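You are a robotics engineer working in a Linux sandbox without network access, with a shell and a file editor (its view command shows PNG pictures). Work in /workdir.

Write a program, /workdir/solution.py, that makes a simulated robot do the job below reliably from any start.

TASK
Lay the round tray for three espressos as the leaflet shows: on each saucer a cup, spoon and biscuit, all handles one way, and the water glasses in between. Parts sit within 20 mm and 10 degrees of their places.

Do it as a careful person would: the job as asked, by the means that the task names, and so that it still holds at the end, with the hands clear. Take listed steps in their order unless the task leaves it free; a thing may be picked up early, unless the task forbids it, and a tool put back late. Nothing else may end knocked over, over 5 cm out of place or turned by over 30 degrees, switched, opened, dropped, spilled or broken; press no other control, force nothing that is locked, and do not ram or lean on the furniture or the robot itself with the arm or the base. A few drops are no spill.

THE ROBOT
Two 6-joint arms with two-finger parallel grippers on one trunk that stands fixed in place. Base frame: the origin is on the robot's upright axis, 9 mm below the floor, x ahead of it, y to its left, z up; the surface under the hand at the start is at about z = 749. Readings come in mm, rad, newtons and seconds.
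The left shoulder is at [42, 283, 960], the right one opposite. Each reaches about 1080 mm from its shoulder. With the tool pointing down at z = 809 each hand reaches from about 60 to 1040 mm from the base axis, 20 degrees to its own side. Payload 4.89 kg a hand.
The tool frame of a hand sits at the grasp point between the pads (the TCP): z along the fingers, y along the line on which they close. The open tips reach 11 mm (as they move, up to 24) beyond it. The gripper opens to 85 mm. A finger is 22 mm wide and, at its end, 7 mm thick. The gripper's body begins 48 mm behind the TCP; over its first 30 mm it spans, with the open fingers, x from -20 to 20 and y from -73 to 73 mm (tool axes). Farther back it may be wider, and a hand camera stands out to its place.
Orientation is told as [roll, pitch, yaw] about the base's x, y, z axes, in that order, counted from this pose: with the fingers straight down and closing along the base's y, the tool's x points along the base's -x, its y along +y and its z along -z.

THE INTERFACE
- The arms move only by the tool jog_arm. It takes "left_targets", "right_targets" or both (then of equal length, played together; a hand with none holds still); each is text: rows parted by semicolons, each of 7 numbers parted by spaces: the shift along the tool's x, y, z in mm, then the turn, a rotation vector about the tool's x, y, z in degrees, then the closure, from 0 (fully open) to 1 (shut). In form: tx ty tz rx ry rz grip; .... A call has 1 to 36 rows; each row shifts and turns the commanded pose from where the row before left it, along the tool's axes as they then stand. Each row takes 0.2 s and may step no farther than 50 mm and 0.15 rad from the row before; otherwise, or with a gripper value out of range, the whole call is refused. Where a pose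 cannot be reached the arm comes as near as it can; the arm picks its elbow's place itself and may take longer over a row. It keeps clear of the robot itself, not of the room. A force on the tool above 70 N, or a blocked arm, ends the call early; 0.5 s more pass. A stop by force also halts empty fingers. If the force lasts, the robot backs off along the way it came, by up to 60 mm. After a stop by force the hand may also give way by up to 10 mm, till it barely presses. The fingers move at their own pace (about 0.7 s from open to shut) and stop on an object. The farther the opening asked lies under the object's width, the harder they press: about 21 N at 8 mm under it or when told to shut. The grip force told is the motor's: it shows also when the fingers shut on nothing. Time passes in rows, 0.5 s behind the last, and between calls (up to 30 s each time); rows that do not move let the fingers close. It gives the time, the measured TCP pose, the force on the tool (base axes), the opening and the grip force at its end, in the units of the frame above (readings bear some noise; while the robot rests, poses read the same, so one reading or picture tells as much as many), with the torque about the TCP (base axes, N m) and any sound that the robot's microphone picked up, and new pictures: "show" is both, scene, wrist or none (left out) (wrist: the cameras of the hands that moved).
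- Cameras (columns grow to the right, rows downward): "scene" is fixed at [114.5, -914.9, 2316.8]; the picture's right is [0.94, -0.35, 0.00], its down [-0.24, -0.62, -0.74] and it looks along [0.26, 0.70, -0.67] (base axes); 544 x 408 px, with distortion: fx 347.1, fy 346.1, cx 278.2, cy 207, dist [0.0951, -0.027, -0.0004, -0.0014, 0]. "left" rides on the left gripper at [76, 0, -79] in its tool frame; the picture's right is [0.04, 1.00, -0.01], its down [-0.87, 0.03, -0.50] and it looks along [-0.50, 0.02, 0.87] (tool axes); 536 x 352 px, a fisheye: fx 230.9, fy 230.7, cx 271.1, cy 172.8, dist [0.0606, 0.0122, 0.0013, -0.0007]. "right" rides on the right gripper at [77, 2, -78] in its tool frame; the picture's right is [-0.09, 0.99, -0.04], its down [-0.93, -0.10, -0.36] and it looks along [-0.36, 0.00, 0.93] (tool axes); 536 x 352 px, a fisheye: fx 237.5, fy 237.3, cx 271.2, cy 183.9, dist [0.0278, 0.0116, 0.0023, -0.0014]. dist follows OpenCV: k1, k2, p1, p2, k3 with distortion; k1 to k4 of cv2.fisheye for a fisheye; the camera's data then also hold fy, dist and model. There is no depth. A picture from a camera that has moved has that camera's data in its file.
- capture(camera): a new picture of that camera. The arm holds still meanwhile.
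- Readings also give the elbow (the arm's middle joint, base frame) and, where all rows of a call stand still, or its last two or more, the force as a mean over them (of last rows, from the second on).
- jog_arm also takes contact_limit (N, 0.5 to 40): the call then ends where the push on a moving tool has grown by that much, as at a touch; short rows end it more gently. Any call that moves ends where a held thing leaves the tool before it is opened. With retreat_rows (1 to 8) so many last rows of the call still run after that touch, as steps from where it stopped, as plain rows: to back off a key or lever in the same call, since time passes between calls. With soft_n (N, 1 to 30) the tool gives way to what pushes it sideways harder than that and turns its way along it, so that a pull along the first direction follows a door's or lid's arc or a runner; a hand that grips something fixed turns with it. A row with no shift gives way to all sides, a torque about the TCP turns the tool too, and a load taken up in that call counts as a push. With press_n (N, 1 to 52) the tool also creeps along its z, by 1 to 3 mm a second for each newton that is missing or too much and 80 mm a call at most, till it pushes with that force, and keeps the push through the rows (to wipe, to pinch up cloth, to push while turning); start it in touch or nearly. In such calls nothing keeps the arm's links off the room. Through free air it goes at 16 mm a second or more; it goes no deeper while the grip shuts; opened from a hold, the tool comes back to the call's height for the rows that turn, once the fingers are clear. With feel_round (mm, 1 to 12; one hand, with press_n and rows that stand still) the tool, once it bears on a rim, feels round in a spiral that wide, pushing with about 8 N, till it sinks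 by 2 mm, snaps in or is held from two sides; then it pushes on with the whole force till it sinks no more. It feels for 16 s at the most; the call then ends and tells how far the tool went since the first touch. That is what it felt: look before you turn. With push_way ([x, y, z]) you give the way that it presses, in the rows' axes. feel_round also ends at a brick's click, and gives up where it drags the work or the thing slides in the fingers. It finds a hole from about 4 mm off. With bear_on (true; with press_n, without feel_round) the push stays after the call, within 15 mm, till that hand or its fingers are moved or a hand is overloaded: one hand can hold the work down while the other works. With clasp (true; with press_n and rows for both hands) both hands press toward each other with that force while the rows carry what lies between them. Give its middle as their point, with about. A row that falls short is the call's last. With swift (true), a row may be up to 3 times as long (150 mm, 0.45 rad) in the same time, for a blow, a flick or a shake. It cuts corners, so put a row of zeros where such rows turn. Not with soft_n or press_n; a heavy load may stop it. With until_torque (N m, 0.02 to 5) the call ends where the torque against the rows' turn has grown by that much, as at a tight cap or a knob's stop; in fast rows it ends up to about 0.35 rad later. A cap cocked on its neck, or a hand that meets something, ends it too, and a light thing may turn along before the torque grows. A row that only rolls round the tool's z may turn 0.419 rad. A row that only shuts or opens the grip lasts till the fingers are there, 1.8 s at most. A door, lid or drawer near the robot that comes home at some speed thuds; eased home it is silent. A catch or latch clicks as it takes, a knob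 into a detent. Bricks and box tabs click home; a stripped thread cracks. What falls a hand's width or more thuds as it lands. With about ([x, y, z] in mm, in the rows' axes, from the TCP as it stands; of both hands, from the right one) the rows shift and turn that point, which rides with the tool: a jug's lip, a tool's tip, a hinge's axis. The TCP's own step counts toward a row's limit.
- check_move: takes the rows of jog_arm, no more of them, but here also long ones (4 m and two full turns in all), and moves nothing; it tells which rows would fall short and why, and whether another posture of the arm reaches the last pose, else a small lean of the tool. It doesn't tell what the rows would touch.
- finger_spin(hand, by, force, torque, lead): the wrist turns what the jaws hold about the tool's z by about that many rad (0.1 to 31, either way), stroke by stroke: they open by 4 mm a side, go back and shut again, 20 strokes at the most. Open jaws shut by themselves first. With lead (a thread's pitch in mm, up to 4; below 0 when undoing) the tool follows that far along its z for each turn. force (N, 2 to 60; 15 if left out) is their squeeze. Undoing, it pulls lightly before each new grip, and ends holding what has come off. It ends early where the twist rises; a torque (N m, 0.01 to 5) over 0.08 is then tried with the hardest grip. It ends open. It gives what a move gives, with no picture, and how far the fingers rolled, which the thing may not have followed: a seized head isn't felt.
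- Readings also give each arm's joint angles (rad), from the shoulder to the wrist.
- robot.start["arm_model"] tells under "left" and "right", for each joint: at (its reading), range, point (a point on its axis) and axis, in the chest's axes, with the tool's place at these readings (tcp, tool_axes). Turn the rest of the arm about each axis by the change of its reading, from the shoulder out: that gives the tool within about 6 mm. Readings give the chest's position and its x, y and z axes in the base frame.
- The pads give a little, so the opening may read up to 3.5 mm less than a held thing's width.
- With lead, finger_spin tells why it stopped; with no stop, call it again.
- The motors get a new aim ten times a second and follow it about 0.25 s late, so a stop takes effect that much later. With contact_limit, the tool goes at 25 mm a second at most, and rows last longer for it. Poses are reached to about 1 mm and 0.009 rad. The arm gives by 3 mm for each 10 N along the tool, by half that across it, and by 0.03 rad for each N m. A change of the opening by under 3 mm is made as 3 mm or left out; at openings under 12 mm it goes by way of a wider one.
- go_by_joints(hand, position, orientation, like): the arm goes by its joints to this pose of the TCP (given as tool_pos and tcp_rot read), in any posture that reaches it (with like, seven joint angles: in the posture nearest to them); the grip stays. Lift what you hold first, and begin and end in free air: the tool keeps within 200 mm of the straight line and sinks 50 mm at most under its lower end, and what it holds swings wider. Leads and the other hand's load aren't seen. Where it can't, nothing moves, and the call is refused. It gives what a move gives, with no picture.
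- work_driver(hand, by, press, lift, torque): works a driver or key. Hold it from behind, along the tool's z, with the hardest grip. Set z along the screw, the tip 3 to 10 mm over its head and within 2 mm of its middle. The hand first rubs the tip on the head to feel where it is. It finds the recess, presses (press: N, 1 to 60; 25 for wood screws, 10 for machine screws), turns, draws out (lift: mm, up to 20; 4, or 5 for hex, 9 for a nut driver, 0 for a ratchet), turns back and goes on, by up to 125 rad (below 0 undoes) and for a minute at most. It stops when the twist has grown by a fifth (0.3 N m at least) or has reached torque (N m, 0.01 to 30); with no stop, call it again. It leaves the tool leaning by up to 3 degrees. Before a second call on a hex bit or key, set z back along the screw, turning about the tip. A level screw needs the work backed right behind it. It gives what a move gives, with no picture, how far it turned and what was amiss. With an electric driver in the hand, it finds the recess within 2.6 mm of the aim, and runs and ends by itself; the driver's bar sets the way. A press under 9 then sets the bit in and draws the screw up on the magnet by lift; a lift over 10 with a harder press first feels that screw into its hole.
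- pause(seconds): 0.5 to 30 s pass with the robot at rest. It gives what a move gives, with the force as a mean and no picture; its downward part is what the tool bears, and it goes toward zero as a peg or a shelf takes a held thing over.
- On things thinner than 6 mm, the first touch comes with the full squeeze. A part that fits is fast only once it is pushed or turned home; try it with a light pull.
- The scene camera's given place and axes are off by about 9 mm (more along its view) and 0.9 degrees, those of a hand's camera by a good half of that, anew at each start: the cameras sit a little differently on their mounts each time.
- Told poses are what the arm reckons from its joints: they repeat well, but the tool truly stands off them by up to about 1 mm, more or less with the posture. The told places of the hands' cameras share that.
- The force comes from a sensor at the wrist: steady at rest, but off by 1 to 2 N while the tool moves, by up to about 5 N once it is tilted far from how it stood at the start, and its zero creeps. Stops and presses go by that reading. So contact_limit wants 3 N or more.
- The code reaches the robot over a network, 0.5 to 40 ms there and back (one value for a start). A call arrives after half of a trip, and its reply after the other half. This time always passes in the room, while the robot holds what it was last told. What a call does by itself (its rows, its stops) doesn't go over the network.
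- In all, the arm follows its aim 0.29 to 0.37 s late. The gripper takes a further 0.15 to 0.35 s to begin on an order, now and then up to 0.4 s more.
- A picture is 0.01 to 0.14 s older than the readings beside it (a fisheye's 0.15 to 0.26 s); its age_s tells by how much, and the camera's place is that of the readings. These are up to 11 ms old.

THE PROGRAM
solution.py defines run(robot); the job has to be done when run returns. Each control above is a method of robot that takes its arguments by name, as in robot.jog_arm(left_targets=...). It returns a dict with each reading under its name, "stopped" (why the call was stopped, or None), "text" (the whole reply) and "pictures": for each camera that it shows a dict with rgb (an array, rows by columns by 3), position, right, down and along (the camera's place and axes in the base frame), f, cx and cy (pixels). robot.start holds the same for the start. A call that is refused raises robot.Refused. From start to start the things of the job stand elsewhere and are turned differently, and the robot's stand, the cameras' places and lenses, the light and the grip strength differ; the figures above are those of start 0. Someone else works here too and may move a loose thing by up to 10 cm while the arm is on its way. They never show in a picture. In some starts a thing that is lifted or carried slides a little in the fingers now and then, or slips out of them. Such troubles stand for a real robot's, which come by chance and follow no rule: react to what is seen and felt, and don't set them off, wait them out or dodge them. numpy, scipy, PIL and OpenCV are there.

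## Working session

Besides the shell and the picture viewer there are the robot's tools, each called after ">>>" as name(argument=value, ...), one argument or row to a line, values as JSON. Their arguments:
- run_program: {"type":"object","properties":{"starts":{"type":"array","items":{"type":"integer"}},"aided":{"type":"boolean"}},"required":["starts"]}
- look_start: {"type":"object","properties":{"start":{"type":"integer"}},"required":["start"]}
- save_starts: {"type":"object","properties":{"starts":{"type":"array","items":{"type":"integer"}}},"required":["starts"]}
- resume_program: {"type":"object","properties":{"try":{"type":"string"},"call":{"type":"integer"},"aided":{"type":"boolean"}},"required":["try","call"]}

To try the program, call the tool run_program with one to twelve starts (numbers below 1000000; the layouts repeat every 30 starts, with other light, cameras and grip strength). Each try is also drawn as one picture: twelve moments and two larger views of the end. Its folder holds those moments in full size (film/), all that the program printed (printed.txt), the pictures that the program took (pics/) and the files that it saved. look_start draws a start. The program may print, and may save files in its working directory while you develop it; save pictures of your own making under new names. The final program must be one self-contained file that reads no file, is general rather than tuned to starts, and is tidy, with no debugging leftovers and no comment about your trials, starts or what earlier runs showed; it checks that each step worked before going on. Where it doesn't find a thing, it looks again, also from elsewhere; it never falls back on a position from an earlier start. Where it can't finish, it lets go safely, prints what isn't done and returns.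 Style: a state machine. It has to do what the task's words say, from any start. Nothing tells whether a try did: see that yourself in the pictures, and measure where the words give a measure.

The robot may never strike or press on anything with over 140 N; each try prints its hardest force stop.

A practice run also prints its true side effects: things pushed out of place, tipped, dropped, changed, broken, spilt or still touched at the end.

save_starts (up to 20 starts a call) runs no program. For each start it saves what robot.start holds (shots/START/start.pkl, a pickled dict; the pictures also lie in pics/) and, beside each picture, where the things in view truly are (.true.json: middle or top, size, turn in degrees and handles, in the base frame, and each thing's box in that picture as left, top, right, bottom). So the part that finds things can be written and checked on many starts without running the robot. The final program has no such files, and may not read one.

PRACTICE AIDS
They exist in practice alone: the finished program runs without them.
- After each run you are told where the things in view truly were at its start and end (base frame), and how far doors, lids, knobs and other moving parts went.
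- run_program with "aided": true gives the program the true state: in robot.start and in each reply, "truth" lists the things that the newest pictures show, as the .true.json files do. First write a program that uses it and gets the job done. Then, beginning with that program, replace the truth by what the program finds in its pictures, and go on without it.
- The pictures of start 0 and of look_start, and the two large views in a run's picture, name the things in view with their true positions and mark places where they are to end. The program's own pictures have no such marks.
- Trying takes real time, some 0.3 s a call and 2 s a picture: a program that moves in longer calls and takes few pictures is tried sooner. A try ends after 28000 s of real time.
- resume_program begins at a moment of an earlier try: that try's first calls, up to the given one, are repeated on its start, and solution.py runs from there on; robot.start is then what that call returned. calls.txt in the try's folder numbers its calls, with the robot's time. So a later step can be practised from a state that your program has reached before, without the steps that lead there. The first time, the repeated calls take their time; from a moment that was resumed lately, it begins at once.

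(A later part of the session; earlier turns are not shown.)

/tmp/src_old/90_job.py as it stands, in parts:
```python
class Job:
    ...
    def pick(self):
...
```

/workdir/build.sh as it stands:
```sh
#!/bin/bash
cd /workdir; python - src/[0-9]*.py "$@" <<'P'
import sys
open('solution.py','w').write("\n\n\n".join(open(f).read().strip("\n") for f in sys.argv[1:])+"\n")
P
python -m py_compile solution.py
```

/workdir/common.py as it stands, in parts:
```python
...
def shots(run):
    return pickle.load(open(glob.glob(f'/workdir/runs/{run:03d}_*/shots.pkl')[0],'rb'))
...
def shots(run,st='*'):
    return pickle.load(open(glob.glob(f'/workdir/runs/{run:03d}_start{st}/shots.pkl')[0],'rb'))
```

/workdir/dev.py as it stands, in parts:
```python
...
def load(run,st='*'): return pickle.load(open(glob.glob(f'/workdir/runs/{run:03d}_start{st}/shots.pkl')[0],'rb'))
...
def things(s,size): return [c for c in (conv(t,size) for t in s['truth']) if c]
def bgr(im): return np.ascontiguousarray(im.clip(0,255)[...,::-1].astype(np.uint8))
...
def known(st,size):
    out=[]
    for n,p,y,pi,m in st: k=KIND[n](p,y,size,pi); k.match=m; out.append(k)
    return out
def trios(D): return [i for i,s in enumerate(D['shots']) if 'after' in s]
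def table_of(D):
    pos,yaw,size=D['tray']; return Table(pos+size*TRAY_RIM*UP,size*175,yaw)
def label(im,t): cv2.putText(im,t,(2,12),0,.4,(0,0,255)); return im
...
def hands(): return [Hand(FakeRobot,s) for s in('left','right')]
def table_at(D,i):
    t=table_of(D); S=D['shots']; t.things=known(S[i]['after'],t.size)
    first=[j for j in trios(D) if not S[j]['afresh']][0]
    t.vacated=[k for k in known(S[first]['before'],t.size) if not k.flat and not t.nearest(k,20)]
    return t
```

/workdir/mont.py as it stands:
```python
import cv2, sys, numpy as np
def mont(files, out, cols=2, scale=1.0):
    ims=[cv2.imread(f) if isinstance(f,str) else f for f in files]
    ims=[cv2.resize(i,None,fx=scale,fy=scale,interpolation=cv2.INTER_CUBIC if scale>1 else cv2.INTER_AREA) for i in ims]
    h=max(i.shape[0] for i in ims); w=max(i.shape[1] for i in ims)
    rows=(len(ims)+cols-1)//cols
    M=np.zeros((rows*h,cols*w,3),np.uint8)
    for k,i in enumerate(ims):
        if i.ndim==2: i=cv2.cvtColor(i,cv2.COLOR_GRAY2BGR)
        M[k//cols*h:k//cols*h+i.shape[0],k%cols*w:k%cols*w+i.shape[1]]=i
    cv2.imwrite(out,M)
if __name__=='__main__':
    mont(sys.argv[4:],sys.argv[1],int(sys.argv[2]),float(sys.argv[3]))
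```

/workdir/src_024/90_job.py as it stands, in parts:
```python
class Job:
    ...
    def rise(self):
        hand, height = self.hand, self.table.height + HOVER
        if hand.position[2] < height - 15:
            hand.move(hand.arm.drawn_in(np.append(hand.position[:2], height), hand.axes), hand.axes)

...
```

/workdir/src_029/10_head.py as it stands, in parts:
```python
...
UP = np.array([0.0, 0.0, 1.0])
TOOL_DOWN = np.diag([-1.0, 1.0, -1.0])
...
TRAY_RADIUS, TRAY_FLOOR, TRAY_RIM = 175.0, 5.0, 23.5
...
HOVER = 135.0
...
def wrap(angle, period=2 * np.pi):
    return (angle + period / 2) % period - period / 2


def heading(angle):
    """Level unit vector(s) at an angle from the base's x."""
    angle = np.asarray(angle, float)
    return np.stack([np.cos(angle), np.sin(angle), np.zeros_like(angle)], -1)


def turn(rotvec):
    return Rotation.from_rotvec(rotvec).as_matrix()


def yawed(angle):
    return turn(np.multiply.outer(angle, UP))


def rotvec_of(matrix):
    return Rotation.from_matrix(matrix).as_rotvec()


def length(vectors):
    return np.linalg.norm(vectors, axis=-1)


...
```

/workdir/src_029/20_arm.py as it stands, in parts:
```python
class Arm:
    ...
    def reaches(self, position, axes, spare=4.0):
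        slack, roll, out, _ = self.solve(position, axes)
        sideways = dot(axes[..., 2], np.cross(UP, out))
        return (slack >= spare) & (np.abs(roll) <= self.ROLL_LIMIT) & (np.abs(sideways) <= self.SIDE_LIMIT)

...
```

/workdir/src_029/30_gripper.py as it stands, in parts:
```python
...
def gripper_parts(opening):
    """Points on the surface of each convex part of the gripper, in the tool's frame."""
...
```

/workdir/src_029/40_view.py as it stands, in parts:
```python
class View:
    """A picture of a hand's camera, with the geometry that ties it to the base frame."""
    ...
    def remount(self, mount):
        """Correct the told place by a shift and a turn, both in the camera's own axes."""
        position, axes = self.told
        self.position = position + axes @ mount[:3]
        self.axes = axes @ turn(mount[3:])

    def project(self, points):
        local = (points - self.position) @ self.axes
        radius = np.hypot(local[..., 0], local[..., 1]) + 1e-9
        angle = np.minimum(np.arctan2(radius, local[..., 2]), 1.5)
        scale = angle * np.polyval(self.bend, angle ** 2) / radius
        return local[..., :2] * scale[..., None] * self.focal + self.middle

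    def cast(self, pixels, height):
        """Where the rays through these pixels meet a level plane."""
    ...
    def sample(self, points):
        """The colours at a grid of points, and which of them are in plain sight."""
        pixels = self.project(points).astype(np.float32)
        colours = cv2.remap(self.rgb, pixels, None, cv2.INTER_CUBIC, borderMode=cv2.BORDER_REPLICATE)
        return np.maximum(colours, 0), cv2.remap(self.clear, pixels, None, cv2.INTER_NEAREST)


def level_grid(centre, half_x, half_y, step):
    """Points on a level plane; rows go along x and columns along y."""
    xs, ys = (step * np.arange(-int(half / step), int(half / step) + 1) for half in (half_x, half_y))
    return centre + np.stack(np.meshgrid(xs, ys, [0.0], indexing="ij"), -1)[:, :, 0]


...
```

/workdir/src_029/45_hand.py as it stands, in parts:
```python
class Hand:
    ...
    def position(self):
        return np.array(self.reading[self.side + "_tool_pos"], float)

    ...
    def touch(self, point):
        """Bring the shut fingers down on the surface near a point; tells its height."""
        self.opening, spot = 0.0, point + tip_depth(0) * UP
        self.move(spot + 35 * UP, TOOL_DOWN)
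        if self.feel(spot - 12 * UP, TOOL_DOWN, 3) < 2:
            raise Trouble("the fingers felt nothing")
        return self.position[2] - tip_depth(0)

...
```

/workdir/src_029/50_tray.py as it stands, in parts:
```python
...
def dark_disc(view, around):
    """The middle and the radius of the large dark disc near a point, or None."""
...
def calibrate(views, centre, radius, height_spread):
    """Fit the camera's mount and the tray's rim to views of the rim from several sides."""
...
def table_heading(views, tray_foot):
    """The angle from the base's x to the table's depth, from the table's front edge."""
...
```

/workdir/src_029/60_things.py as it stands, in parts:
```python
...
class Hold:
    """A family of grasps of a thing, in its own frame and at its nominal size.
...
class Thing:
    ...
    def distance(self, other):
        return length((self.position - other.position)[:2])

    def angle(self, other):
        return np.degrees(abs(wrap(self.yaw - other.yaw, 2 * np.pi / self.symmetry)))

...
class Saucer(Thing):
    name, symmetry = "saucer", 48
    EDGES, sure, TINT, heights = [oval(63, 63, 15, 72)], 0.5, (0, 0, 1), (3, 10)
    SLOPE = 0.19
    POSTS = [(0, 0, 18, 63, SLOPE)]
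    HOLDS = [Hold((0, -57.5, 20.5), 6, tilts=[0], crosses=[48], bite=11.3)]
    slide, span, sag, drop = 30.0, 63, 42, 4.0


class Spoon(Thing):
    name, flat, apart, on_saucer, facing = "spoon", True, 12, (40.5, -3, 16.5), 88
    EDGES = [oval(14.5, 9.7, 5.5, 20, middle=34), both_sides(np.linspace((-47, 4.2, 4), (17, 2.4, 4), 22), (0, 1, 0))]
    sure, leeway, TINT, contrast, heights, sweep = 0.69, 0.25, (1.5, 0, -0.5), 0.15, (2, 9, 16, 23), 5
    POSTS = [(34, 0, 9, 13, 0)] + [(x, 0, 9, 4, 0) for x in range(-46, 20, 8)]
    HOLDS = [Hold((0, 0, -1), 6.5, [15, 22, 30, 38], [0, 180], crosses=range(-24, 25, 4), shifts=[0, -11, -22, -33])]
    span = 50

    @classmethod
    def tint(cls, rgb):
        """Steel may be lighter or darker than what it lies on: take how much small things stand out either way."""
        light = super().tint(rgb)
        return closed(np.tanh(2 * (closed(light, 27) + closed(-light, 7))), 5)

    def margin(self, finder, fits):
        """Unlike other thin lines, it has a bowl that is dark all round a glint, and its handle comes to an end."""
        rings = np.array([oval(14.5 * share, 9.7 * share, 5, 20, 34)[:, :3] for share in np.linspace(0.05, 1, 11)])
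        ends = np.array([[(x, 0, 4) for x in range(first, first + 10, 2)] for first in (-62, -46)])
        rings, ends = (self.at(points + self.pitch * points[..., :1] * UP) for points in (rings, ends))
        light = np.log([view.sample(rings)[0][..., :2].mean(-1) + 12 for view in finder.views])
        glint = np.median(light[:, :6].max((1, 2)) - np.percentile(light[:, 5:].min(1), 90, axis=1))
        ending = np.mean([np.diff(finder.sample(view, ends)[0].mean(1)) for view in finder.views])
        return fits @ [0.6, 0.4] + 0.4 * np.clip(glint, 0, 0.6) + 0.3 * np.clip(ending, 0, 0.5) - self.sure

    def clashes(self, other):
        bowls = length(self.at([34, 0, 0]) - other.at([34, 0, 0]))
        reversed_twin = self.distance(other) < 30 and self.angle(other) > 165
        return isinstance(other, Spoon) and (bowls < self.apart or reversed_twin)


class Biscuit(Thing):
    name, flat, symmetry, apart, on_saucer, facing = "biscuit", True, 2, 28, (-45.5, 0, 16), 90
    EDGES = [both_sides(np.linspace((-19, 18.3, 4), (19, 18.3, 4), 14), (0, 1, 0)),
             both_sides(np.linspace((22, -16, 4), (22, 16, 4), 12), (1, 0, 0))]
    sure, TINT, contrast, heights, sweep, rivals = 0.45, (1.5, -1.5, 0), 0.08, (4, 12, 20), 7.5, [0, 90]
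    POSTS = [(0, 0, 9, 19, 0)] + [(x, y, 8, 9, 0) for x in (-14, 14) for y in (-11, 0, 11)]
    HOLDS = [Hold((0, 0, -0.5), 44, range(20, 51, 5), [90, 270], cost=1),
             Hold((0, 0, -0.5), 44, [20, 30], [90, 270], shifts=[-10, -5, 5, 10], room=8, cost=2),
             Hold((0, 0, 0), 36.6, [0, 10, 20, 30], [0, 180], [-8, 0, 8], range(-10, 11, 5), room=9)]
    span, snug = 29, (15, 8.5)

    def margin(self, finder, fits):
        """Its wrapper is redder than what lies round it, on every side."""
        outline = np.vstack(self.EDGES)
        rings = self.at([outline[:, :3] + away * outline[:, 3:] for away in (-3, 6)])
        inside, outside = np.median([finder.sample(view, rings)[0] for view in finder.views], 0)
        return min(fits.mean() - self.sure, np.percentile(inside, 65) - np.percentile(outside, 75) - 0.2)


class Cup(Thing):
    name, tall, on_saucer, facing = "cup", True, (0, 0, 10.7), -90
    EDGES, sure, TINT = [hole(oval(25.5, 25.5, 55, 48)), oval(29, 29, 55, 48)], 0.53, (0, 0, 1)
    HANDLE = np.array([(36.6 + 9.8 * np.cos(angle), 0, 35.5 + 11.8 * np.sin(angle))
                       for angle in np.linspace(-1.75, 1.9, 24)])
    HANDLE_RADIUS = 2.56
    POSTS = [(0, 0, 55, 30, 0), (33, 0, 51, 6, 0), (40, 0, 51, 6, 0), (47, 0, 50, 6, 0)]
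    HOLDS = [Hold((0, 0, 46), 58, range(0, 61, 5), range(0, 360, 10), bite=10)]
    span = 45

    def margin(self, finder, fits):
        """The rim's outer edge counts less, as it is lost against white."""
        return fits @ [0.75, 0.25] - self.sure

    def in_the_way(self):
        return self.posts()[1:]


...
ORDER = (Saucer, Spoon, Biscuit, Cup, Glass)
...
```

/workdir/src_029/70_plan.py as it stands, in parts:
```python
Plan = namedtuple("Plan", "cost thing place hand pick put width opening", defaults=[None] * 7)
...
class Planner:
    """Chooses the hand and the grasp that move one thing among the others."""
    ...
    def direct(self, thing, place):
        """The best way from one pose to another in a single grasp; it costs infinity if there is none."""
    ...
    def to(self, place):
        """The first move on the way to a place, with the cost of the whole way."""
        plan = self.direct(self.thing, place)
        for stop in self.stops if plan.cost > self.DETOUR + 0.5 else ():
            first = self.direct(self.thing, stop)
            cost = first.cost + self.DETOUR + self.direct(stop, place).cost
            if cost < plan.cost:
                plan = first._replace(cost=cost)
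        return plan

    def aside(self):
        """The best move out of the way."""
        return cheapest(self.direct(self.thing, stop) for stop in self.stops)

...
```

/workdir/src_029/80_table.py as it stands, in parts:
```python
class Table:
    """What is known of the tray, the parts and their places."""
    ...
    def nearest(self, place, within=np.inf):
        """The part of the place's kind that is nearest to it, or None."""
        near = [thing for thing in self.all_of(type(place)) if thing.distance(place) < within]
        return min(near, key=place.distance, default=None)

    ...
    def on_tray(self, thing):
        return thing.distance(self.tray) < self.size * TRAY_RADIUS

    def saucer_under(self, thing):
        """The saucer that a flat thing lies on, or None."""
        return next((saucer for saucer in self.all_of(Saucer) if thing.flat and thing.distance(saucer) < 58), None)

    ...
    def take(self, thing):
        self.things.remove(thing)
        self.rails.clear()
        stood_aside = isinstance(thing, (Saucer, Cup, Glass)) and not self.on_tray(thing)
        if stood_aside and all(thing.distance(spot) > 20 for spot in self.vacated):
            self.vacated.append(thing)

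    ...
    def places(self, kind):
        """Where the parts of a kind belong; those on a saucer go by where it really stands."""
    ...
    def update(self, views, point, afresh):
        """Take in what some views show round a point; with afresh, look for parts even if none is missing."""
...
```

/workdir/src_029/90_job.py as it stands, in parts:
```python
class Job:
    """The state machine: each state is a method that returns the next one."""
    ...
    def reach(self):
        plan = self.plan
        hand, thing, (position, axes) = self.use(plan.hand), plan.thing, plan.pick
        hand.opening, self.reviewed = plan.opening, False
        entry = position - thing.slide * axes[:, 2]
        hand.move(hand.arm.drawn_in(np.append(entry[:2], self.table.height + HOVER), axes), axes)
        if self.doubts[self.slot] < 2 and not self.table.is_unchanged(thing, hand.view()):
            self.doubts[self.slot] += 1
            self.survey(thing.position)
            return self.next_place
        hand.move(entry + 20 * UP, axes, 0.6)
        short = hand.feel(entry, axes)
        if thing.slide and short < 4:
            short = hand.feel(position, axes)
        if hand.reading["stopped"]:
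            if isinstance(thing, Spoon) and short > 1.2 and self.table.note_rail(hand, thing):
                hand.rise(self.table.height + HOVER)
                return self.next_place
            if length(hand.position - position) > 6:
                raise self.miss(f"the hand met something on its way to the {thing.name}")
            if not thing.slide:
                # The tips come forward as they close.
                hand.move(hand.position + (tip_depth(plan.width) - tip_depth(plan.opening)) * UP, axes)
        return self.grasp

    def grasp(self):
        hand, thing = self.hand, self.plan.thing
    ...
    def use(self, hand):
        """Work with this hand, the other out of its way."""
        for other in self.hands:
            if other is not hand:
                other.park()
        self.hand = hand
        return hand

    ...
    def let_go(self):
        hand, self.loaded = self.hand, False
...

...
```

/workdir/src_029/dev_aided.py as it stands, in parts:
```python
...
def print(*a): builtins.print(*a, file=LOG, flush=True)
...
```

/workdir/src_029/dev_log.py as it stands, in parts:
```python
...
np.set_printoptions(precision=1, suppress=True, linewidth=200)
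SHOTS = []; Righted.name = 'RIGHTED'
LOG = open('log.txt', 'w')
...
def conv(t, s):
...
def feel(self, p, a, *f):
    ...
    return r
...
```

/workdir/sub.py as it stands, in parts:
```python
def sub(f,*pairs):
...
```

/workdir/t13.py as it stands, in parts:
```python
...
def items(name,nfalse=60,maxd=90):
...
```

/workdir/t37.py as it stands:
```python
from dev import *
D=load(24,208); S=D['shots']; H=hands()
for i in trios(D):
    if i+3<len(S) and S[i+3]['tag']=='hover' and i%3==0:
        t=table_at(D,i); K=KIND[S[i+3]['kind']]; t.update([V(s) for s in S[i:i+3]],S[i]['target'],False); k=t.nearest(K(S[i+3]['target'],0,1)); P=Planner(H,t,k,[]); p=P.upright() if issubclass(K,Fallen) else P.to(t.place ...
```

```bash
cd /workdir && cat > plain.py <<'E'
"""load a plain run's pictures as calibrated Views"""
from dev import *
import json,os
def plain(run,st,rim_z=None):
    d=f'/workdir/runs/{run:03d}_start{st}/pics/'; fs=sorted((f for f in os.listdir(d) if f.endswith('png') and 'scene' not in f),key=lambda f:int(f.split('_')[0]))
    def pic(f): return {**json.load(open(d+f[:-3]+'json')),'rgb':cv2.imread(d+f)[...,::-1]}
    ax=lambda p:turn(rotvec_of(np.stack([p['right'],p['down'],p['along']],1)))
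    rel={s:TOOL_DOWN.T@ax(pic(f'000_{s}.png')) for s in('left','right')}; vs=[]
    for f in fs[2:]:
        p=pic(f); s=f[:-4].split('_')[1]; a=ax(p)@rel[s].T; pos=np.array(p['position'])-a@[76,1,-79]
        v=View(p,pos,a,85,np.zeros(6)); v.side,v.n,v.tool=s,int(f.split('_')[0]),(pos,a); vs.append(v)
    rim,r=dark_disc(vs[0],np.array([800.,0,765]))
    for own in(vs[1:7],vs[7:13]):
        m,rim,r=calibrate(own,rim,r,20)
        if rim_z: rim[2]=rim_z+11.5*r/175; m,rim,r=calibrate(own,rim,r,.1)
        for v in vs:
            if v.side==own[0].side: v.remount(m)
    return vs,Table(rim,r,table_heading(vs[1:13],rim-TRAY_RIM*UP))
def aim(v,t): return v.cast(v.project(v.position+(v.tool[1]@turn([0,-0.28,0]))[:,2])[None],t.height+35)[0]
def surveys(vs):
    out=[];i=13
    while i+2<len(vs):
        if vs[i+1].n-vs[i].n<=3 and vs[i+2].n-vs[i+1].n<=3 and not(i+3<len(vs) and vs[i+3].n-vs[i+2].n<=3 and vs[i].position[2]<vs[i+1].position[2]-25): out.append(vs[i:i+3]); i+=3
        else: i+=1
    return out
def judge(run,st,z):
    vs,t=plain(run,st,z)
    for k in(-9,-6,-3):
        tri=vs[k:][:3]; t.update(tri,aim(tri[0],t),True)
    print(st,'h',round(np.degrees(t.tray.yaw),1),'size',round(t.size,3))
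    for K in ORDER: print(' ',K.name,[(round(t.nearest(p).distance(p)),round(np.degrees(wrap(t.nearest(p).yaw-p.yaw,2*np.pi/K.symmetry))*(K.symmetry<9),1)) for p in t.places(K)])
    return vs,t
if __name__=='__main__':
    np.set_printoptions(legacy='1.25')
    for a in sys.argv[2:]: judge(int(sys.argv[1]),*map(int,a.split(':')))
E
python plain.py 30 232:751 235:746
```

```text
232 h 4.6 size 0.988
  saucer [(6, 0.0), (3, 0.0), (3, 0.0)]
  spoon [(3, 2.6), (2, 3.3), (6, -4.8)]
  biscuit [(0, -0.4), (6, 0.5), (4, -1.5)]
  cup [(1, 2.4), (1, -0.6), (1, -0.6)]
  glass [(2, 0.0), (1, 0.0), (1, 0.0)]
235 h -5.4 size 1.07
  saucer [(2, 0.0), (0, 0.0), (2, 0.0)]
  spoon [(2, 1.9), (2, 1.5), (3, 1.9)]
  biscuit [(2, -0.4), (1, -1.2), (172, -0.4)]
  cup [(1, -2.6), (1, -1.6), (2, -2.6)]
  glass [(2, 0.0), (1, 0.0), (3, 0.0)]
```

```bash
cd /workdir && cat > t42.py <<'E'
from dev import *
R={}
for f in glob.glob('runs/02[0349]_*/shots.pkl'):
    D=pickle.load(open(f,'rb')); t=table_of(D); S=D['shots']; one={}
    for i in trios(D):
        T=things(S[i],t.size)
        for k in known(S[i]['after'],t.size):
            if k.symmetry<9 and length((k.position-S[i]['target'])[:2])<90:
                c=min((c for c in T if type(c) is type(k)),key=k.distance,default=None)
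                if c and c.distance(k)<8 and c.angle(k)<15: one.setdefault((k.name,bool(t.on_tray(k))),[]).append(np.degrees(wrap(k.yaw-c.yaw,2*np.pi/k.symmetry)))
    for k,v in one.items(): R.setdefault(k,[]).extend(v)
for k in sorted(R): print(k,len(R[k]),np.percentile(R[k],[2,16,50,84,98]))
E
python t42.py; cat > t43.py <<'E'
from plain import *
vs,t=plain(30,232,751); T={int(l.split()[0]):float(l.split()[1]) for l in open('runs/030_start232/calls.txt')}
caps=[int(l.split()[0]) for l in open('runs/030_start232/calls.txt') if 'capture' in l]; ims=[]
for i,v in enumerate(vs):
    if abs(v.tool[0][2]-t.height-HOVER)<5 and T[caps[i]]>400:
        p=np.append(v.tool[0][:2]+15*v.tool[1][:2,2],t.height+20)
        g=level_grid(np.zeros(3),75,75,1.1)[::-1,::-1]+p; im=bgr(vs[i-2].sample(g)[0]); y=v.tool[1][:,1]
        for s in(-1,1): cv2.circle(im,(int(68-s*24*y[1]),int(68-s*24*y[0])),2,(0,255,0),-1)
        ims.append(label(im,f'{caps[i]} {T[caps[i]]:.0f} {v.side[0]} {np.degrees(np.arccos(-v.tool[1][2,2])):.0f}'))
mont(ims[:30],'v/a.png',10)
E
python t43.py
```

```text
('biscuit', False) 136 [-0.9 -0.4 -0.   0.3  0.7]
('biscuit', True) 326 [-2.6 -0.7  0.   1.4  3.2]
('cup', False) 174 [-1. -1.  0.  1.  2.]
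('cup', True) 116 [-2. -1.  0.  1.  2.]
('spoon', False) 218 [-1.  -0.4  0.1  0.5  1.1]
('spoon', True) 380 [-0.4  0.9  1.5  2.   2.6]
```

View /workdir/v/a.png

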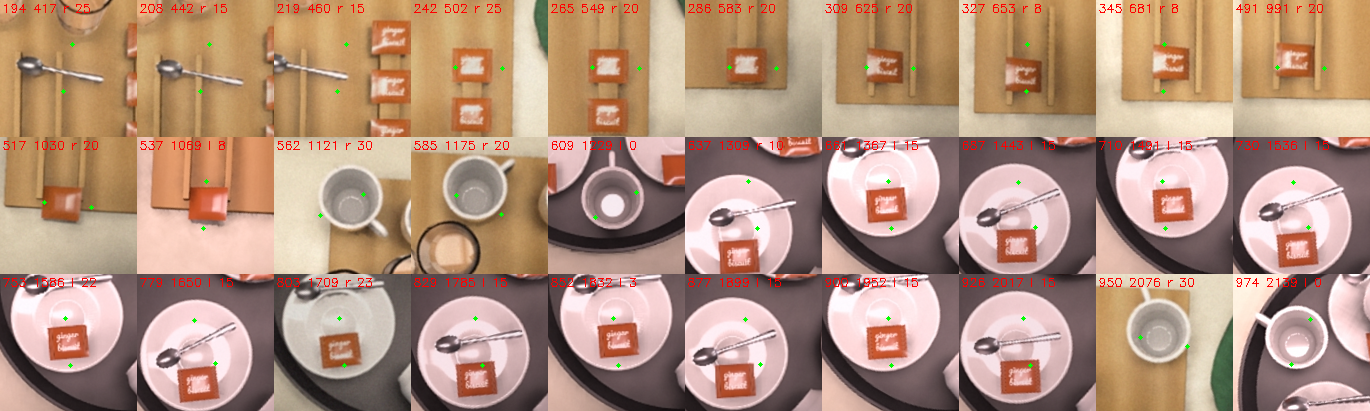

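```bash
cd /workdir
for f in runs/0{17,19,2[0-9]}_*/log.txt; do grep -A4 'STOP.*left the tool' $f | grep -v 'carry:\|SOUND\|SEEN\|touch' | sed 's/  */ /g; s/STOP stopped in row/@/; s/ hand).*//; s/cost.*//' | cut -c1-50 | tr '\n' ' ' | sed "s|^|${f:5:12} |; s/\$/\n/"; done | cut -c1-420
```

```text
017_start127 365 @ 7 (left 430 spoon 1 left  446 gone 71 spoon [929.3 164.8 763.5] 446 have [3, 1, 2, 3, 3] 
019_start203 594 @ 1 (right 594 grasp: the fingers did not get the biscuit 606 gone 106 spoon [917.6 121.2 770.1] 606 new 106 spoon [896.3 116.5 764.7] 0.09 654 spoon 0 left  -- 763 @ 2 (left 763 grasp: the fingers did not get the biscuit 772 new 141 spoon [912.6 113.2 764.3] 0.05 810 spoon 0 left  849 spoon 0 left  -- 868 @ 2 (left 868 grasp: the fingers did not get the biscuit 877 new 162 spoon [903.8 112.2 764. ] 
019_start204 167 @ 8 (left 178 new 32 saucer [702.7 408.8 754.6] 0.37 225 saucer 0 left  270 saucer 1 left  293 @ 8 (left 305 new 53 saucer [907.5 439.1 753.1] 0.4 351 saucer 2 left  405 spoon 0 left  435 @ 8 (right 483 spoon 1 right  529 spoon 1 left  544 gone 91 spoon [ 752.4 -384.5 761.7] 
020_start202 1146 @ 2 (left 1146 grasp: the fingers did not get the biscuit 1157 gone 190 spoon [815.2 15.8 757.7] 1157 new 190 spoon [790.6 5.7 755.1] 0.23 1167 Not done: the spoon is missing or out of plac 
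020_start203 986 @ 2 (left 986 grasp: the fingers did not get the biscuit 997 gone 168 spoon [920.5 121.3 768.6] 997 new 168 spoon [865. 105.8 763.9] 0.21 1029 grasp: the fingers did not get the biscuit -- 1067 @ 2 (right 1067 grasp: the fingers did not get the biscuit 1078 gone 182 spoon [790.6 9.6 773.9] 1078 new 182 spoon [766.6 6. 764.2] 0.3 1089 Not done: the spoon is missing or out of plac 
021_start213 319 @ 6 (right 328 new 53 spoon [ 756.1 -326.8 760.9] 0.18 353 grasp: the fingers did not get the spoon -- 813 @ 6 (right 821 new 141 glass [ 824.9 -456.5 755.6] 0.44 856 glass 1 right  905 glass 2 left  
021_start216 668 @ 5 (right 677 new 113 cup [ 897.2 -408.4 759. ] 0.32 714 cup 1 right  755 cup 2 right  -- 820 @ 7 (right 870 glass 1 right  878 have [3, 3, 3, 3, 2] 889 have [3, 3, 3, 3, 2] 
022_start213 850 @ 7 (right 858 try fallen glass lay [ 588. -604.6 746.1] 246  891 w 1.8 moved [ 1.6 -2.6 25.9] tilt 88 [54.0, 53 891 try fallen glass RIGHT [ 821.6 -458.6 755.4] 6 902 @ 6 (right 911 try fallen glass lay [867.3 -32.2 751.1] 117  948 w 2.6 moved [-2. -2. 25.9] tilt 88 [54.0, 53.0 948 try fallen glass RIGHT [996.7 98.9 755.7] 300  
023_start204 960 @ 7 (right 971 new 158 cup [ 985.1 -391.5 753.8] 0.32 1011 cup 1 right  1056 cup 2 right  
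023_start216 584 @ 6 (right 593 new 99 spoon [ 697.9 -426.5 764.7] 0.33 -- 774 @ 4 (right 784 new 139 biscuit [ 687.3 -571.2 768.7] 0.26 821 biscuit 1 right  862 biscuit 2 right  -- 1875 @ 8 (left 1886 new 373 fallen glass [950.5 154.7 764. ] 0.06 
024_start216 530 @ 5 (right 540 new 89 biscuit [ 808. -249.6 757.5] 0.27 561 grasp: the fingers did not get the biscuit 591 @ 2 (right 591 grasp: the fingers did not get the biscuit 620 grasp: the fingers did not get the biscuit 669 gone 117 spoon [ 918.8 -207.9 768.8] 669 new 117 spoon [ 905.8 -201.3 767.1] 0.22 -- 1355 @ 8 (right 1364 new 271 cup [ 950.6 -586.9 758.1] 0.26 1403 cup 0 right  -- 2135 @ 7 (right 2154 
026_start209 2485 @ 2 (right 2485 grasp: the fingers did not get the biscuit 2514 AT 468 r 92 s 36 z 13 dz -2 tilt 11 -- 2571 @ 2 (left 2571 grasp: the fingers did not get the biscuit 2603 AT 482 r 91 s 34 z 13 dz -1 tilt 10 -- 2949 @ 2 (right 2949 grasp: the fingers did not get the biscuit 2978 AT 545 r 57 s 41 z 13 dz -1 tilt 12 2990 @ 2 (left 2990 grasp: the fingers did not get the biscuit 3018 AT 552 r 58 s 38 z 
026_start216 1300 @ 7 (right 1321 have [3, 1, 3, 3, 3] 1334 AT 255 r 122 s 87 z 0 dz 0 tilt 0 1352 GOT  -- 3047 @ 20 (right 3055 new 658 biscuit [ 693. -191.1 768.1] 0.29 3067 AT 661 r 100 s 52 z 16 dz 0 tilt 16 3083 GOT  -- 4236 @ 2 (right 4236 grasp: the fingers did not get the biscuit 4258 AT 843 r 84 s 30 z 13 dz 1 tilt 4 4277 grasp: the fingers did not get the biscuit -- 4492 @ 2 (right 4492 grasp: the fingers d
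028_start223 657 @ 15 (right 673 gone 112 cup [1062.3 -240.4 744.5] 673 new 112 cup [1032.5 -238.1 745.6] 0.32 687 changed 115 cup 728 @ 8 (right 788 cup STOPOVER right  839 cup 0 left  847 have [3, 3, 3, 1, 3] -- 2493 @ 8 (right 2501 new 529 glass [ 954.1 -269.5 744.4] 0.44 2539 glass 1 right  2580 glass 2 right  
029_start216 806 @ 9 (right 817 new 138 cup [ 930.5 -489.3 759.1] 0.32 854 cup 2 right  896 glass 0 right  
029_start223 577 @ 9 (right 587 new 101 biscuit [ 785.9 -300.2 754.3] 0.27 623 biscuit 2 right  657 LET FALL 
```

```bash
cd /workdir && python - <<'E'
from sub import sub
sub('src/60_things.py',
("(40.5, -3, 16.5), 88","(40.5, -3, 16.5), 91"),
("POSTS = [(0, 0, 18, 63, SLOPE)]","POSTS = [(0, 0, 18, 63, SLOPE), (0, 0, 13, 63, 0)]"),
("""             Hold((0, 0, 0), 36.6, [0, 10, 20, 30], [0, 180], [-8, 0, 8], range(-10, 11, 5), room=9)]""",
"""             Hold((0, 0, -1), 36.6, [20, 30], [0, 180], range(-8, 9, 4), range(-10, 11, 5), room=9),
             Hold((0, 0, 0), 36.6, [0, 10], [0, 180], [-8, 0, 8], range(-10, 11, 5), room=9, cost=1)]"""),
("""class Cup(Thing):""","""class Pushed(Thing):
    \"\"\"A biscuit at one end of a push; the fingers are behind it, toward its own x.\"\"\"

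    flat, HOLDS = True, [Hold((23, 0, -4), 18, tilts=[15], room=0)]


class Cup(Thing):"""))
sub('src/70_plan.py',
("""    def aside(self):""","""    def push(self, place):
        \"\"\"The push that brings a biscuit up its saucer to its place, if that lies outward of it.\"\"\"
        thing, back = self.thing, self.table.tray.yaw
        yaw = back + wrap(thing.yaw - back, np.pi / 2)
        start = Pushed(np.append(thing.position[:2], place.position[2]) + 8 * heading(yaw), yaw, thing.size)
        goal = Pushed(place.position - 4 * heading(back), back, thing.size)
        if (thing.position - goal.position) @ heading(back) < 0.6 * thing.distance(goal) + 1:
            return Plan(np.inf)
        return self.direct(start, goal)._replace(thing=thing)

    def aside(self):"""),
("""        plan = self.direct(self.thing, place)
        for stop""","""        saucer = self.table.saucer_under(place)
        if isinstance(place, Biscuit) and saucer is self.table.saucer_under(self.thing):
            # In the saucer's hollow the fingers get no hold of a wrapper.
            plan = self.push(place)
            if np.isfinite(plan.cost):
                return plan
        plan = self.direct(self.thing, place)
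        for stop"""))
sub('src/90_job.py',
("""        return self.grasp

""","""        return self.push if isinstance(plan.place, Pushed) else self.grasp

    def push(self):
        self.table.take(self.plan.thing)
        self.hand.feel(*self.plan.put)
        self.let_go()
        return self.check

"""))
sub('src/dev_log.py',("Righted.name = 'RIGHTED'","Righted.name = 'RIGHTED'; Pushed.name = 'PUSHED'"))
E
cat > src/dev_tip.py <<'E'
rng = np.random.default_rng(int(time.time() * 1000) % 100000)
N = Counter(); Job.TROUBLES = 60
_next, _carry, _reach, _push, _grasp2 = Job.next_place, Job.carry, Job.reach, Job.push, Job.grasp
def true(self, k):
    T = [c for c in (conv(x, k.size) for x in self.robot.capture(camera=self.hand.side)['truth']) if type(c) is type(k)]
    return min(T, key=k.distance, default=k)
def where(self):
    t = self.table; s = true(self, t.places(Saucer)[self.slot[1]]); b = true(self, self.place)
    d = (b.position - s.position) @ yawed(t.tray.yaw) / t.size
    return f"({d[0]:.0f} {d[1]:.0f} z{d[2]:.1f} y{np.degrees(wrap(b.yaw - self.place.yaw, np.pi)):.0f} t{getattr(b, 't', {}).get('tilt')} S{s.distance(t.places(Saucer)[self.slot[1]]):.0f})"
def next_place(self):
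    for i in range(3): self.tries[Spoon, i] = self.tries[Cup, i] = self.tries[Glass, i] = 99
    r = _next(self); t = self.table
    if self.slot[0] is Biscuit and not N['t']:
        N['t'] = 1; s = t.nearest(t.places(Saucer)[1]); h = self.use(self.hands[0]); out = []
        for x in (0, 10, 17, 24):
            out.append((h.touch(s.position + [0, x * t.size, 11]) - t.floor) / t.size)
        out.append(h.touch(t.places(Glass)[2].position) - t.floor)
        h.rise(t.height + HOVER); print('X PROFILE', np.array(out))
    return None if r == self.review else r
def carry(self):
    p, t = self.plan, self.table
    if type(p.thing) is Biscuit and p.place is self.place and N[self.slot] < 5:
        N[self.slot] += 1; self.tries[self.slot] = 8; t.missed.clear(); self.failed_grasps.clear()
        d = yawed(t.tray.yaw) @ [rng.uniform(0, 35), rng.normal(0, 12), 5]; R = yawed(rng.choice([-1, 1]) * rng.uniform(0.25, 1.2))
        if not p.hand.arm.reaches(p.put[0] + d, R @ p.put[1], 15): R = R.T
        if p.hand.arm.reaches(p.put[0] + d, R @ p.put[1], 15):
            q = Biscuit(p.place.position + d, p.place.yaw + rotvec_of(R)[2], t.size)
            self.plan = p._replace(place=q, put=(q.position + R @ (p.put[0] - p.place.position), R @ p.put[1]))
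    return _carry(self)
def reach(self):
    p = self.plan
    if type(p.thing) is Biscuit and self.table.on_tray(p.thing):
        z = np.degrees(np.arcsin(p.pick[1][2, :2]))
        print('X', where(self), 'PUSH' if type(p.place) is Pushed else f"w{p.width / p.thing.size:.0f} {z[0]:.0f},{z[1]:.0f} c{p.cost:.1f}")
    return _reach(self)
def push(self):
    r = _push(self); print('X ->', where(self)); return r
def grasp(self):
    on = type(self.plan.thing) is Biscuit and self.table.on_tray(self.plan.thing)
    try: r = _grasp2(self)
    except Trouble: print('X MISS'); raise
    if on: print('X GOT')
    return r
Job.next_place, Job.carry, Job.reach, Job.push, Job.grasp = next_place, carry, reach, push, grasp
E
cat > t44.py <<'E'
from dev import *
D=load(29,208); S=D['shots']; H=hands()
i=[i for i in trios(D) if 475<S[i]['time']<485][0]; t=table_at(D,i); pl=t.places(Biscuit)[0]; b=t.nearest(pl); s=t.saucer_under(b)
for d,y in(((20,0),.1),((40,5),.6),((3,0),.3),((8,20),0),((-4,0),1.5)):
    b.position[:2]=pl.position[:2]+d; b.yaw=pl.yaw+y; t0=time.time(); p=Planner(H,t,b,[]).to(pl)
    low=lambda q:(lambda P:(P[P[:,2].argmin()]-[*s.position[:2],t.floor])/t.size)(q[0]+np.concatenate(gripper_parts(p.width))@q[1].T)
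    print(type(p.place).__name__,round(p.cost,1),round(p.width),low(p.pick),low(p.put),57*p.pick[1][:,2],57*p.put[1][:,2],round(time.time()-t0,1))
E
./build.sh src/dev_log.py src/dev_tip.py; python t44.py; python t37.py
```

```text
Pushed 4.6 19 [-1.3 13.2 13.3] [-32.4  11.8  13.4] [ 14.8   0.2 -55.1] [  4.1  -0.3 -56.9] 0.0
Biscuit 4.7 38 [ 6.9 21.8 13.3] [-20.1   6.4  13.3] [  9.6 -17.  -53.6] [-11.7 -18.6 -52.6] 0.4
Pushed 5.5 19 [-15.8  -6.5  13.3] [-32.4  11.8  13.4] [  3.9   4.8 -56.7] [  4.1  -0.3 -56.9] 0.0
Biscuit 4.4 38 [-10.5  35.5  13.8] [-18.4  16.3  13.7] [ -3.  -14.7 -55. ] [ -4.3 -19.2 -53.5] 0.4
Biscuit 4.2 38 [-67.9 -18.8  15.8] [-18.8  16.3  13.3] [  9.4   1.5 -56.2] [ -8.  -18.9 -53.2] 0.4
saucer 0.9 True; spoon 2.6 True; glass 0.0 True; cup 0.0 True; glass 0.0 True; fallen glass 0.3 True; glass 0.0 True; glass 0.0 True; 
```

>>> run_program(
  starts=[232,216,204,208],
  aided=true,
)

```text
start 232: the program ran to its end; ended at 542 s after 270 calls; force stops 0; side effects: none; picture: runs/031_start232/film.png
truly, at the start (base frame, mm): round bar tray middle [815.0, 102.0, 751.0], turned -84.0 degrees; small saucer middle [669.0, 491.0, 757.0], turned -21.0 degrees; demitasse cup middle [1016.0, -146.0, 775.0], turned -132.0 degrees; demitasse spoon middle [781.0, -182.0, 762.0], turned 89.0 degrees; wrapped ginger biscuit middle [779.0, -294.0, 762.0], turned -91.0 degrees; small water glass middle [931.0, -134.0, 785.0], turned -30.0 degrees; small saucer middle [782.0, 377.0, 757.0], turned -135.0 degrees; demitasse cup middle [1013.0, -225.0, 775.0], turned -50.0 degrees; demitasse spoon middle [821.0, -183.0, 762.0], turned 89.0 degrees; wrapped ginger biscuit middle [833.0, -295.0, 762.0], turned -91.0 degrees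; small water glass middle [917.0, -222.0, 785.0], turned -156.0 degrees; small saucer middle [876.0, 504.0, 757.0], turned -172.0 degrees; demitasse cup middle [1011.0, -308.0, 775.0], turned 20.0 degrees; demitasse spoon middle [853.0, -200.0, 760.0], turned 79.0 degrees; wrapped ginger biscuit middle [887.0, -296.0, 762.0], turned -91.0 degrees; small water glass middle [884.0, 365.0, 785.0], turned 54.0 degrees
truly, at the end (base frame, mm): round bar tray middle [815.0, 102.0, 751.0], turned -84.0 degrees; small saucer middle [905.0, 111.0, 752.0], turned -44.0 degrees; demitasse cup middle [1016.0, -146.0, 775.0], turned -132.0 degrees; demitasse spoon middle [781.0, -182.0, 762.0], turned 89.0 degrees; wrapped ginger biscuit middle [715.0, 172.0, 763.0], turned -86.0 degrees; small water glass middle [931.0, -134.0, 785.0], turned -30.0 degrees; small saucer middle [764.0, 176.0, 752.0], turned -129.0 degrees; demitasse cup middle [1013.0, -225.0, 775.0], turned -50.0 degrees; demitasse spoon middle [821.0, -183.0, 762.0], turned 89.0 degrees; wrapped ginger biscuit middle [862.0, 107.0, 761.0], turned -83.0 degrees; small water glass middle [917.0, -222.0, 785.0], turned -156.0 degrees; small saucer middle [777.0, 19.0, 752.0], turned -171.0 degrees; demitasse spoon middle [853.0, -200.0, 760.0], turned 79.0 degrees; wrapped ginger biscuit middle [727.0, 20.0, 763.0], turned -85.0 degrees; small water glass middle [884.0, 365.0, 785.0], turned 54.0 degrees; beech board middle [908.0, -228.0, 748.0], turned -91.0 degrees

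start 216: the program ran to its end; ended at 1197 s after 665 calls; force stops 0; side effects: none; picture: runs/031_start216/film.png
truly, at the start (base frame, mm): round bar tray middle [791.0, -171.0, 762.0], turned -88.0 degrees; small saucer middle [763.0, 229.0, 767.0], turned -41.0 degrees; demitasse cup middle [914.0, -408.0, 786.0], turned -2.0 degrees; demitasse spoon middle [684.0, -463.0, 770.0], turned 77.0 degrees; wrapped ginger biscuit middle [688.0, -575.0, 773.0], turned 90.0 degrees; small water glass middle [830.0, -430.0, 797.0], turned 19.0 degrees; small saucer middle [844.0, 85.0, 767.0], turned -67.0 degrees; demitasse cup middle [915.0, -487.0, 786.0], turned -160.0 degrees; demitasse spoon middle [728.0, -448.0, 772.0], turned 90.0 degrees; wrapped ginger biscuit middle [742.0, -575.0, 773.0], turned 90.0 degrees; small water glass middle [815.0, -506.0, 797.0], turned -79.0 degrees; small saucer middle [955.0, 198.0, 767.0], turned 45.0 degrees; demitasse cup middle [935.0, -571.0, 786.0], turned 137.0 degrees; demitasse spoon middle [761.0, -451.0, 772.0], turned 84.0 degrees; wrapped ginger biscuit middle [796.0, -575.0, 773.0], turned 90.0 degrees; small water glass middle [952.0, 89.0, 796.0], turned 131.0 degrees
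truly, at the end (base frame, mm): round bar tray middle [791.0, -171.0, 762.0], turned -88.0 degrees; small saucer middle [883.0, -195.0, 763.0], turned -86.0 degrees; demitasse cup middle [914.0, -408.0, 786.0], turned -2.0 degrees; demitasse spoon middle [684.0, -463.0, 770.0], turned 77.0 degrees; wrapped ginger biscuit middle [715.0, -64.0, 774.0], turned 76.0 degrees; small water glass middle [830.0, -430.0, 797.0], turned 19.0 degrees; small saucer middle [765.0, -80.0, 763.0], turned -44.0 degrees; demitasse cup middle [915.0, -487.0, 786.0], turned -160.0 degrees; demitasse spoon middle [728.0, -448.0, 772.0], turned 90.0 degrees; wrapped ginger biscuit middle [829.0, -193.0, 775.0], turned -100.0 degrees; small water glass middle [815.0, -506.0, 797.0], turned -79.0 degrees; small saucer middle [728.0, -238.0, 763.0], turned 55.0 degrees; demitasse cup middle [935.0, -571.0, 786.0], turned 137.0 degrees; demitasse spoon middle [761.0, -451.0, 772.0], turned 84.0 degrees; wrapped ginger biscuit middle [677.0, -223.0, 774.0], turned 73.0 degrees; small water glass middle [952.0, 89.0, 796.0], turned 131.0 degrees

start 204: the program ran to its end; ended at 587 s after 295 calls; force stops 0; side effects: none; picture: runs/031_start204/film.png
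truly, at the start (base frame, mm): round bar tray middle [815.0, 36.0, 756.0], turned -98.0 degrees; small saucer middle [703.0, 421.0, 763.0], turned 135.0 degrees; demitasse cup middle [963.0, -225.0, 781.0], turned 63.0 degrees; demitasse spoon middle [707.0, -281.0, 768.0], turned 86.0 degrees; wrapped ginger biscuit middle [711.0, -401.0, 768.0], turned 92.0 degrees; small water glass middle [858.0, -229.0, 792.0], turned -115.0 degrees; small saucer middle [824.0, 304.0, 763.0], turned 59.0 degrees; demitasse cup middle [998.0, -323.0, 781.0], turned -51.0 degrees; demitasse spoon middle [754.0, -280.0, 768.0], turned 92.0 degrees; wrapped ginger biscuit middle [785.0, -399.0, 768.0], turned 91.0 degrees; small water glass middle [868.0, -329.0, 792.0], turned -79.0 degrees; small saucer middle [912.0, 431.0, 763.0], turned 163.0 degrees; demitasse cup middle [968.0, -387.0, 781.0], turned 171.0 degrees; demitasse spoon middle [800.0, -278.0, 768.0], turned 92.0 degrees; wrapped ginger biscuit middle [836.0, -398.0, 768.0], turned 92.0 degrees; small water glass middle [944.0, 324.0, 792.0], turned -30.0 degrees
truly, at the end (base frame, mm): round bar tray middle [815.0, 36.0, 756.0], turned -98.0 degrees; small saucer middle [908.0, 34.0, 758.0], turned 106.0 degrees; demitasse cup middle [963.0, -225.0, 781.0], turned 63.0 degrees; demitasse spoon middle [707.0, -281.0, 768.0], turned 86.0 degrees; wrapped ginger biscuit middle [723.0, 121.0, 769.0], turned 88.0 degrees; small water glass middle [858.0, -229.0, 792.0], turned -115.0 degrees; small saucer middle [773.0, 118.0, 758.0], turned 73.0 degrees; demitasse cup middle [998.0, -323.0, 781.0], turned -51.0 degrees; demitasse spoon middle [754.0, -280.0, 768.0], turned 92.0 degrees; wrapped ginger biscuit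 middle [857.0, 33.0, 769.0], turned 87.0 degrees; small water glass middle [868.0, -329.0, 792.0], turned -79.0 degrees; small saucer middle [768.0, -46.0, 758.0], turned 163.0 degrees; demitasse cup middle [968.0, -387.0, 781.0], turned 171.0 degrees; demitasse spoon middle [800.0, -278.0, 768.0], turned 92.0 degrees; wrapped ginger biscuit middle [718.0, -45.0, 768.0], turned 87.0 degrees; small water glass middle [944.0, 324.0, 792.0], turned -30.0 degrees

start 208: the program ran to its end; ended at 688 s after 347 calls; force stops 0; side effects: none; picture: runs/031_start208/film.png
truly, at the start (base frame, mm): round bar tray middle [780.0, 16.0, 749.0], turned -112.0 degrees; small saucer middle [744.0, 435.0, 756.0], turned 116.0 degrees; demitasse cup middle [995.0, -233.0, 773.0], turned 26.0 degrees; demitasse spoon middle [722.0, -260.0, 757.0], turned 89.0 degrees; wrapped ginger biscuit middle [719.0, -385.0, 758.0], turned 89.0 degrees; small water glass middle [881.0, -217.0, 783.0], turned 67.0 degrees; small saucer middle [831.0, 288.0, 756.0], turned -54.0 degrees; demitasse cup middle [971.0, -317.0, 773.0], turned 42.0 degrees; demitasse spoon middle [754.0, -259.0, 757.0], turned 88.0 degrees; wrapped ginger biscuit middle [779.0, -386.0, 758.0], turned 178.0 degrees; small water glass middle [874.0, -306.0, 783.0], turned -141.0 degrees; small saucer middle [944.0, 390.0, 756.0], turned -115.0 degrees; demitasse cup middle [965.0, -393.0, 773.0], turned 155.0 degrees; demitasse spoon middle [810.0, -262.0, 757.0], turned 66.0 degrees; wrapped ginger biscuit middle [838.0, -388.0, 758.0], turned 89.0 degrees; small water glass middle [937.0, 279.0, 784.0], turned 173.0 degrees
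truly, at the end (base frame, mm): round bar tray middle [780.0, 16.0, 749.0], turned -112.0 degrees; small saucer middle [874.0, 8.0, 750.0], turned 87.0 degrees; demitasse cup middle [995.0, -233.0, 773.0], turned 26.0 degrees; demitasse spoon middle [722.0, -260.0, 757.0], turned 89.0 degrees; wrapped ginger biscuit middle [825.0, 21.0, 761.0], turned -95.0 degrees; small water glass middle [881.0, -217.0, 783.0], turned 67.0 degrees; small saucer middle [740.0, 103.0, 750.0], turned -31.0 degrees; demitasse cup middle [971.0, -317.0, 773.0], turned 42.0 degrees; demitasse spoon middle [754.0, -259.0, 757.0], turned 88.0 degrees; wrapped ginger biscuit middle [675.0, -55.0, 762.0], turned -97.0 degrees; small water glass middle [874.0, -306.0, 783.0], turned -141.0 degrees; small saucer middle [727.0, -61.0, 750.0], turned -114.0 degrees; demitasse cup middle [965.0, -393.0, 773.0], turned 155.0 degrees; demitasse spoon middle [810.0, -262.0, 757.0], turned 66.0 degrees; wrapped ginger biscuit middle [686.0, 114.0, 762.0], turned 85.0 degrees; small water glass middle [937.0, 279.0, 784.0], turned 173.0 degrees
```

```bash
cd /workdir && for s in 232 216 204 208; do echo "== $s"; grep ' X \|touch\|: the\|Not done' runs/031_start$s/log.txt | sed 's/^[0-9]* *//; s/^X (/\n(/; s/^X //; s/grasp: the fingers.*//' | tr '\n' '~' | sed 's/~~/\n/g; s/~/ /g' | cut -c1-130; echo; done
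```

```text
== 232
touch pick 10.7 touch pick 12.3 touch pick 12.2 touch pick 12.4 touch pick 12.2 touch pick 11.8 PROFILE [11.  10.9 11.1 10.9 -0.2]
(-28 -1 z12.6 y-18 t4 S2) PUSH -> (-50 -0 z15.6 y-1 t15 S2)
(-21 3 z11.6 y-19 t0 S2) PUSH -> (-50 5 z15.6 y0 t15 S2) Not done: the spoon is missing or out of place at 3 of its 3 places. Not 

== 216
touch pick 11.1 touch pick 10.6 touch pick 10.6 touch pick 10.4 touch pick 10.5 touch pick 11.7 PROFILE [10.9 10.9 10.7 10.8 -0.3]
(-13 4 z11.3 y-65 t0 S1) PUSH -> (-53 -2 z16.2 y88 t15 S1)
(-53 -2 z16.2 y88 t15 S1) w37 -19,-1 c3.6 GOT
(-38 14 z14.2 y-60 t11 S1) w37 -13,0 c3.9 STOP stopped in row 2 (right hand): the held thing left the tool; the commanded pose is 
 (-33 13 z13.3 y-59 t9 S2) PUSH -> (-54 3 z16.2 y-81 t13 S2)
(-54 3 z16.2 y-81 t13 S2) w37 -9,-2 c2.8 GOT
(-18 -6 z11.3 y56 t0 S2) PUSH -> (-53 3 z16.2 y-90 t14 S2)
(-53 3 z16.2 y-90 t14 S2) w37 -19,-3 c3.5 GOT
(-19 3 z11.3 y-69 t0 S2) PUSH -> (-52 -2 z16.2 y89 t15 S2)
(-52 -2 z16.2 y89 t15 S2) w37 -19,-1 c3.7 GOT
(-17 -16 z11.3 y36 t1 S2) PUSH -> (-53 -12 z16.2 y4 t14 S2)
(-22 -14 z11.3 y63 t3 S1) PUSH -> (-52 -2 z16.2 y88 t15 S1)
(-52 -2 z16.2 y88 t15 S1) w37 -9,3 c4.3 GOT
(-19 11 z11.3 y17 t2 S1) PUSH -> (-51 3 z16.2 y0 t15 S1)
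(-16 -16 z11.3 y-50 t0 S2) PUSH -> (-54 -12 z17.2 y-81 t15 S2)
(-54 -12 z17.2 y-81 t15 S2) w37 -9,3 c3.2 GOT
(-19 -3 z11.3 y54 t0 S2) PUSH -> (-55 3 z16.2 y-90 t15 S2)
(-55 3 z16.2 y-90 t15 S2) w37 -9,-3 c3.5 GOT
(-34 -6 z13.3 y-31 t8 S3) PUSH -> (-52 2 z15.2 y-3 t15 S3) Not done: the spoon is missing or out of place at 3 of its 3 places. No

== 204
touch pick 12.5 touch pick 10.0 touch pick 10.1 touch pick 10.1 touch pick 10.2 touch pick 11.8 PROFILE [10.8 10.9 10.9 11.  -0.3]
(-39 -8 z14.4 y-15 t10 S1) PUSH -> (-51 -3 z16.4 y-1 t16 S1)
(-34 6 z13.4 y20 t8 S2) PUSH -> (-50 1 z16.4 y0 t16 S1)
(-16 -8 z11.4 y-18 t0 S5) PUSH -> (-50 -1 z15.4 y-1 t16 S5) Not done: the spoon is missing or out of place at 3 of its 3 places. N

== 208
touch pick 11.1 touch pick 11.6 touch pick 11.5 touch pick 11.6 touch pick 11.3 touch pick 11.8 PROFILE [10.9 10.8 10.9 10.6 -0.3]
(-16 -4 z11.1 y-46 t0 S1) PUSH -> (-53 -11 z16.9 y-81 t15 S0)
(-53 -11 z16.9 y-81 t15 S0) w37 -20,4 c3.3 GOT
(-28 10 z12.1 y24 t7 S0) PUSH -> (-52 7 z16.0 y-6 t15 S0)
(-18 9 z11.1 y-13 t0 S1) PUSH -> (-53 6 z16.0 y-0 t15 S1)
(-37 -0 z13.1 y-10 t10 S2) PUSH -> (-51 1 z16.0 y-2 t15 S2) Not done: the spoon is missing or out of place at 3 of its 3 places. N
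```

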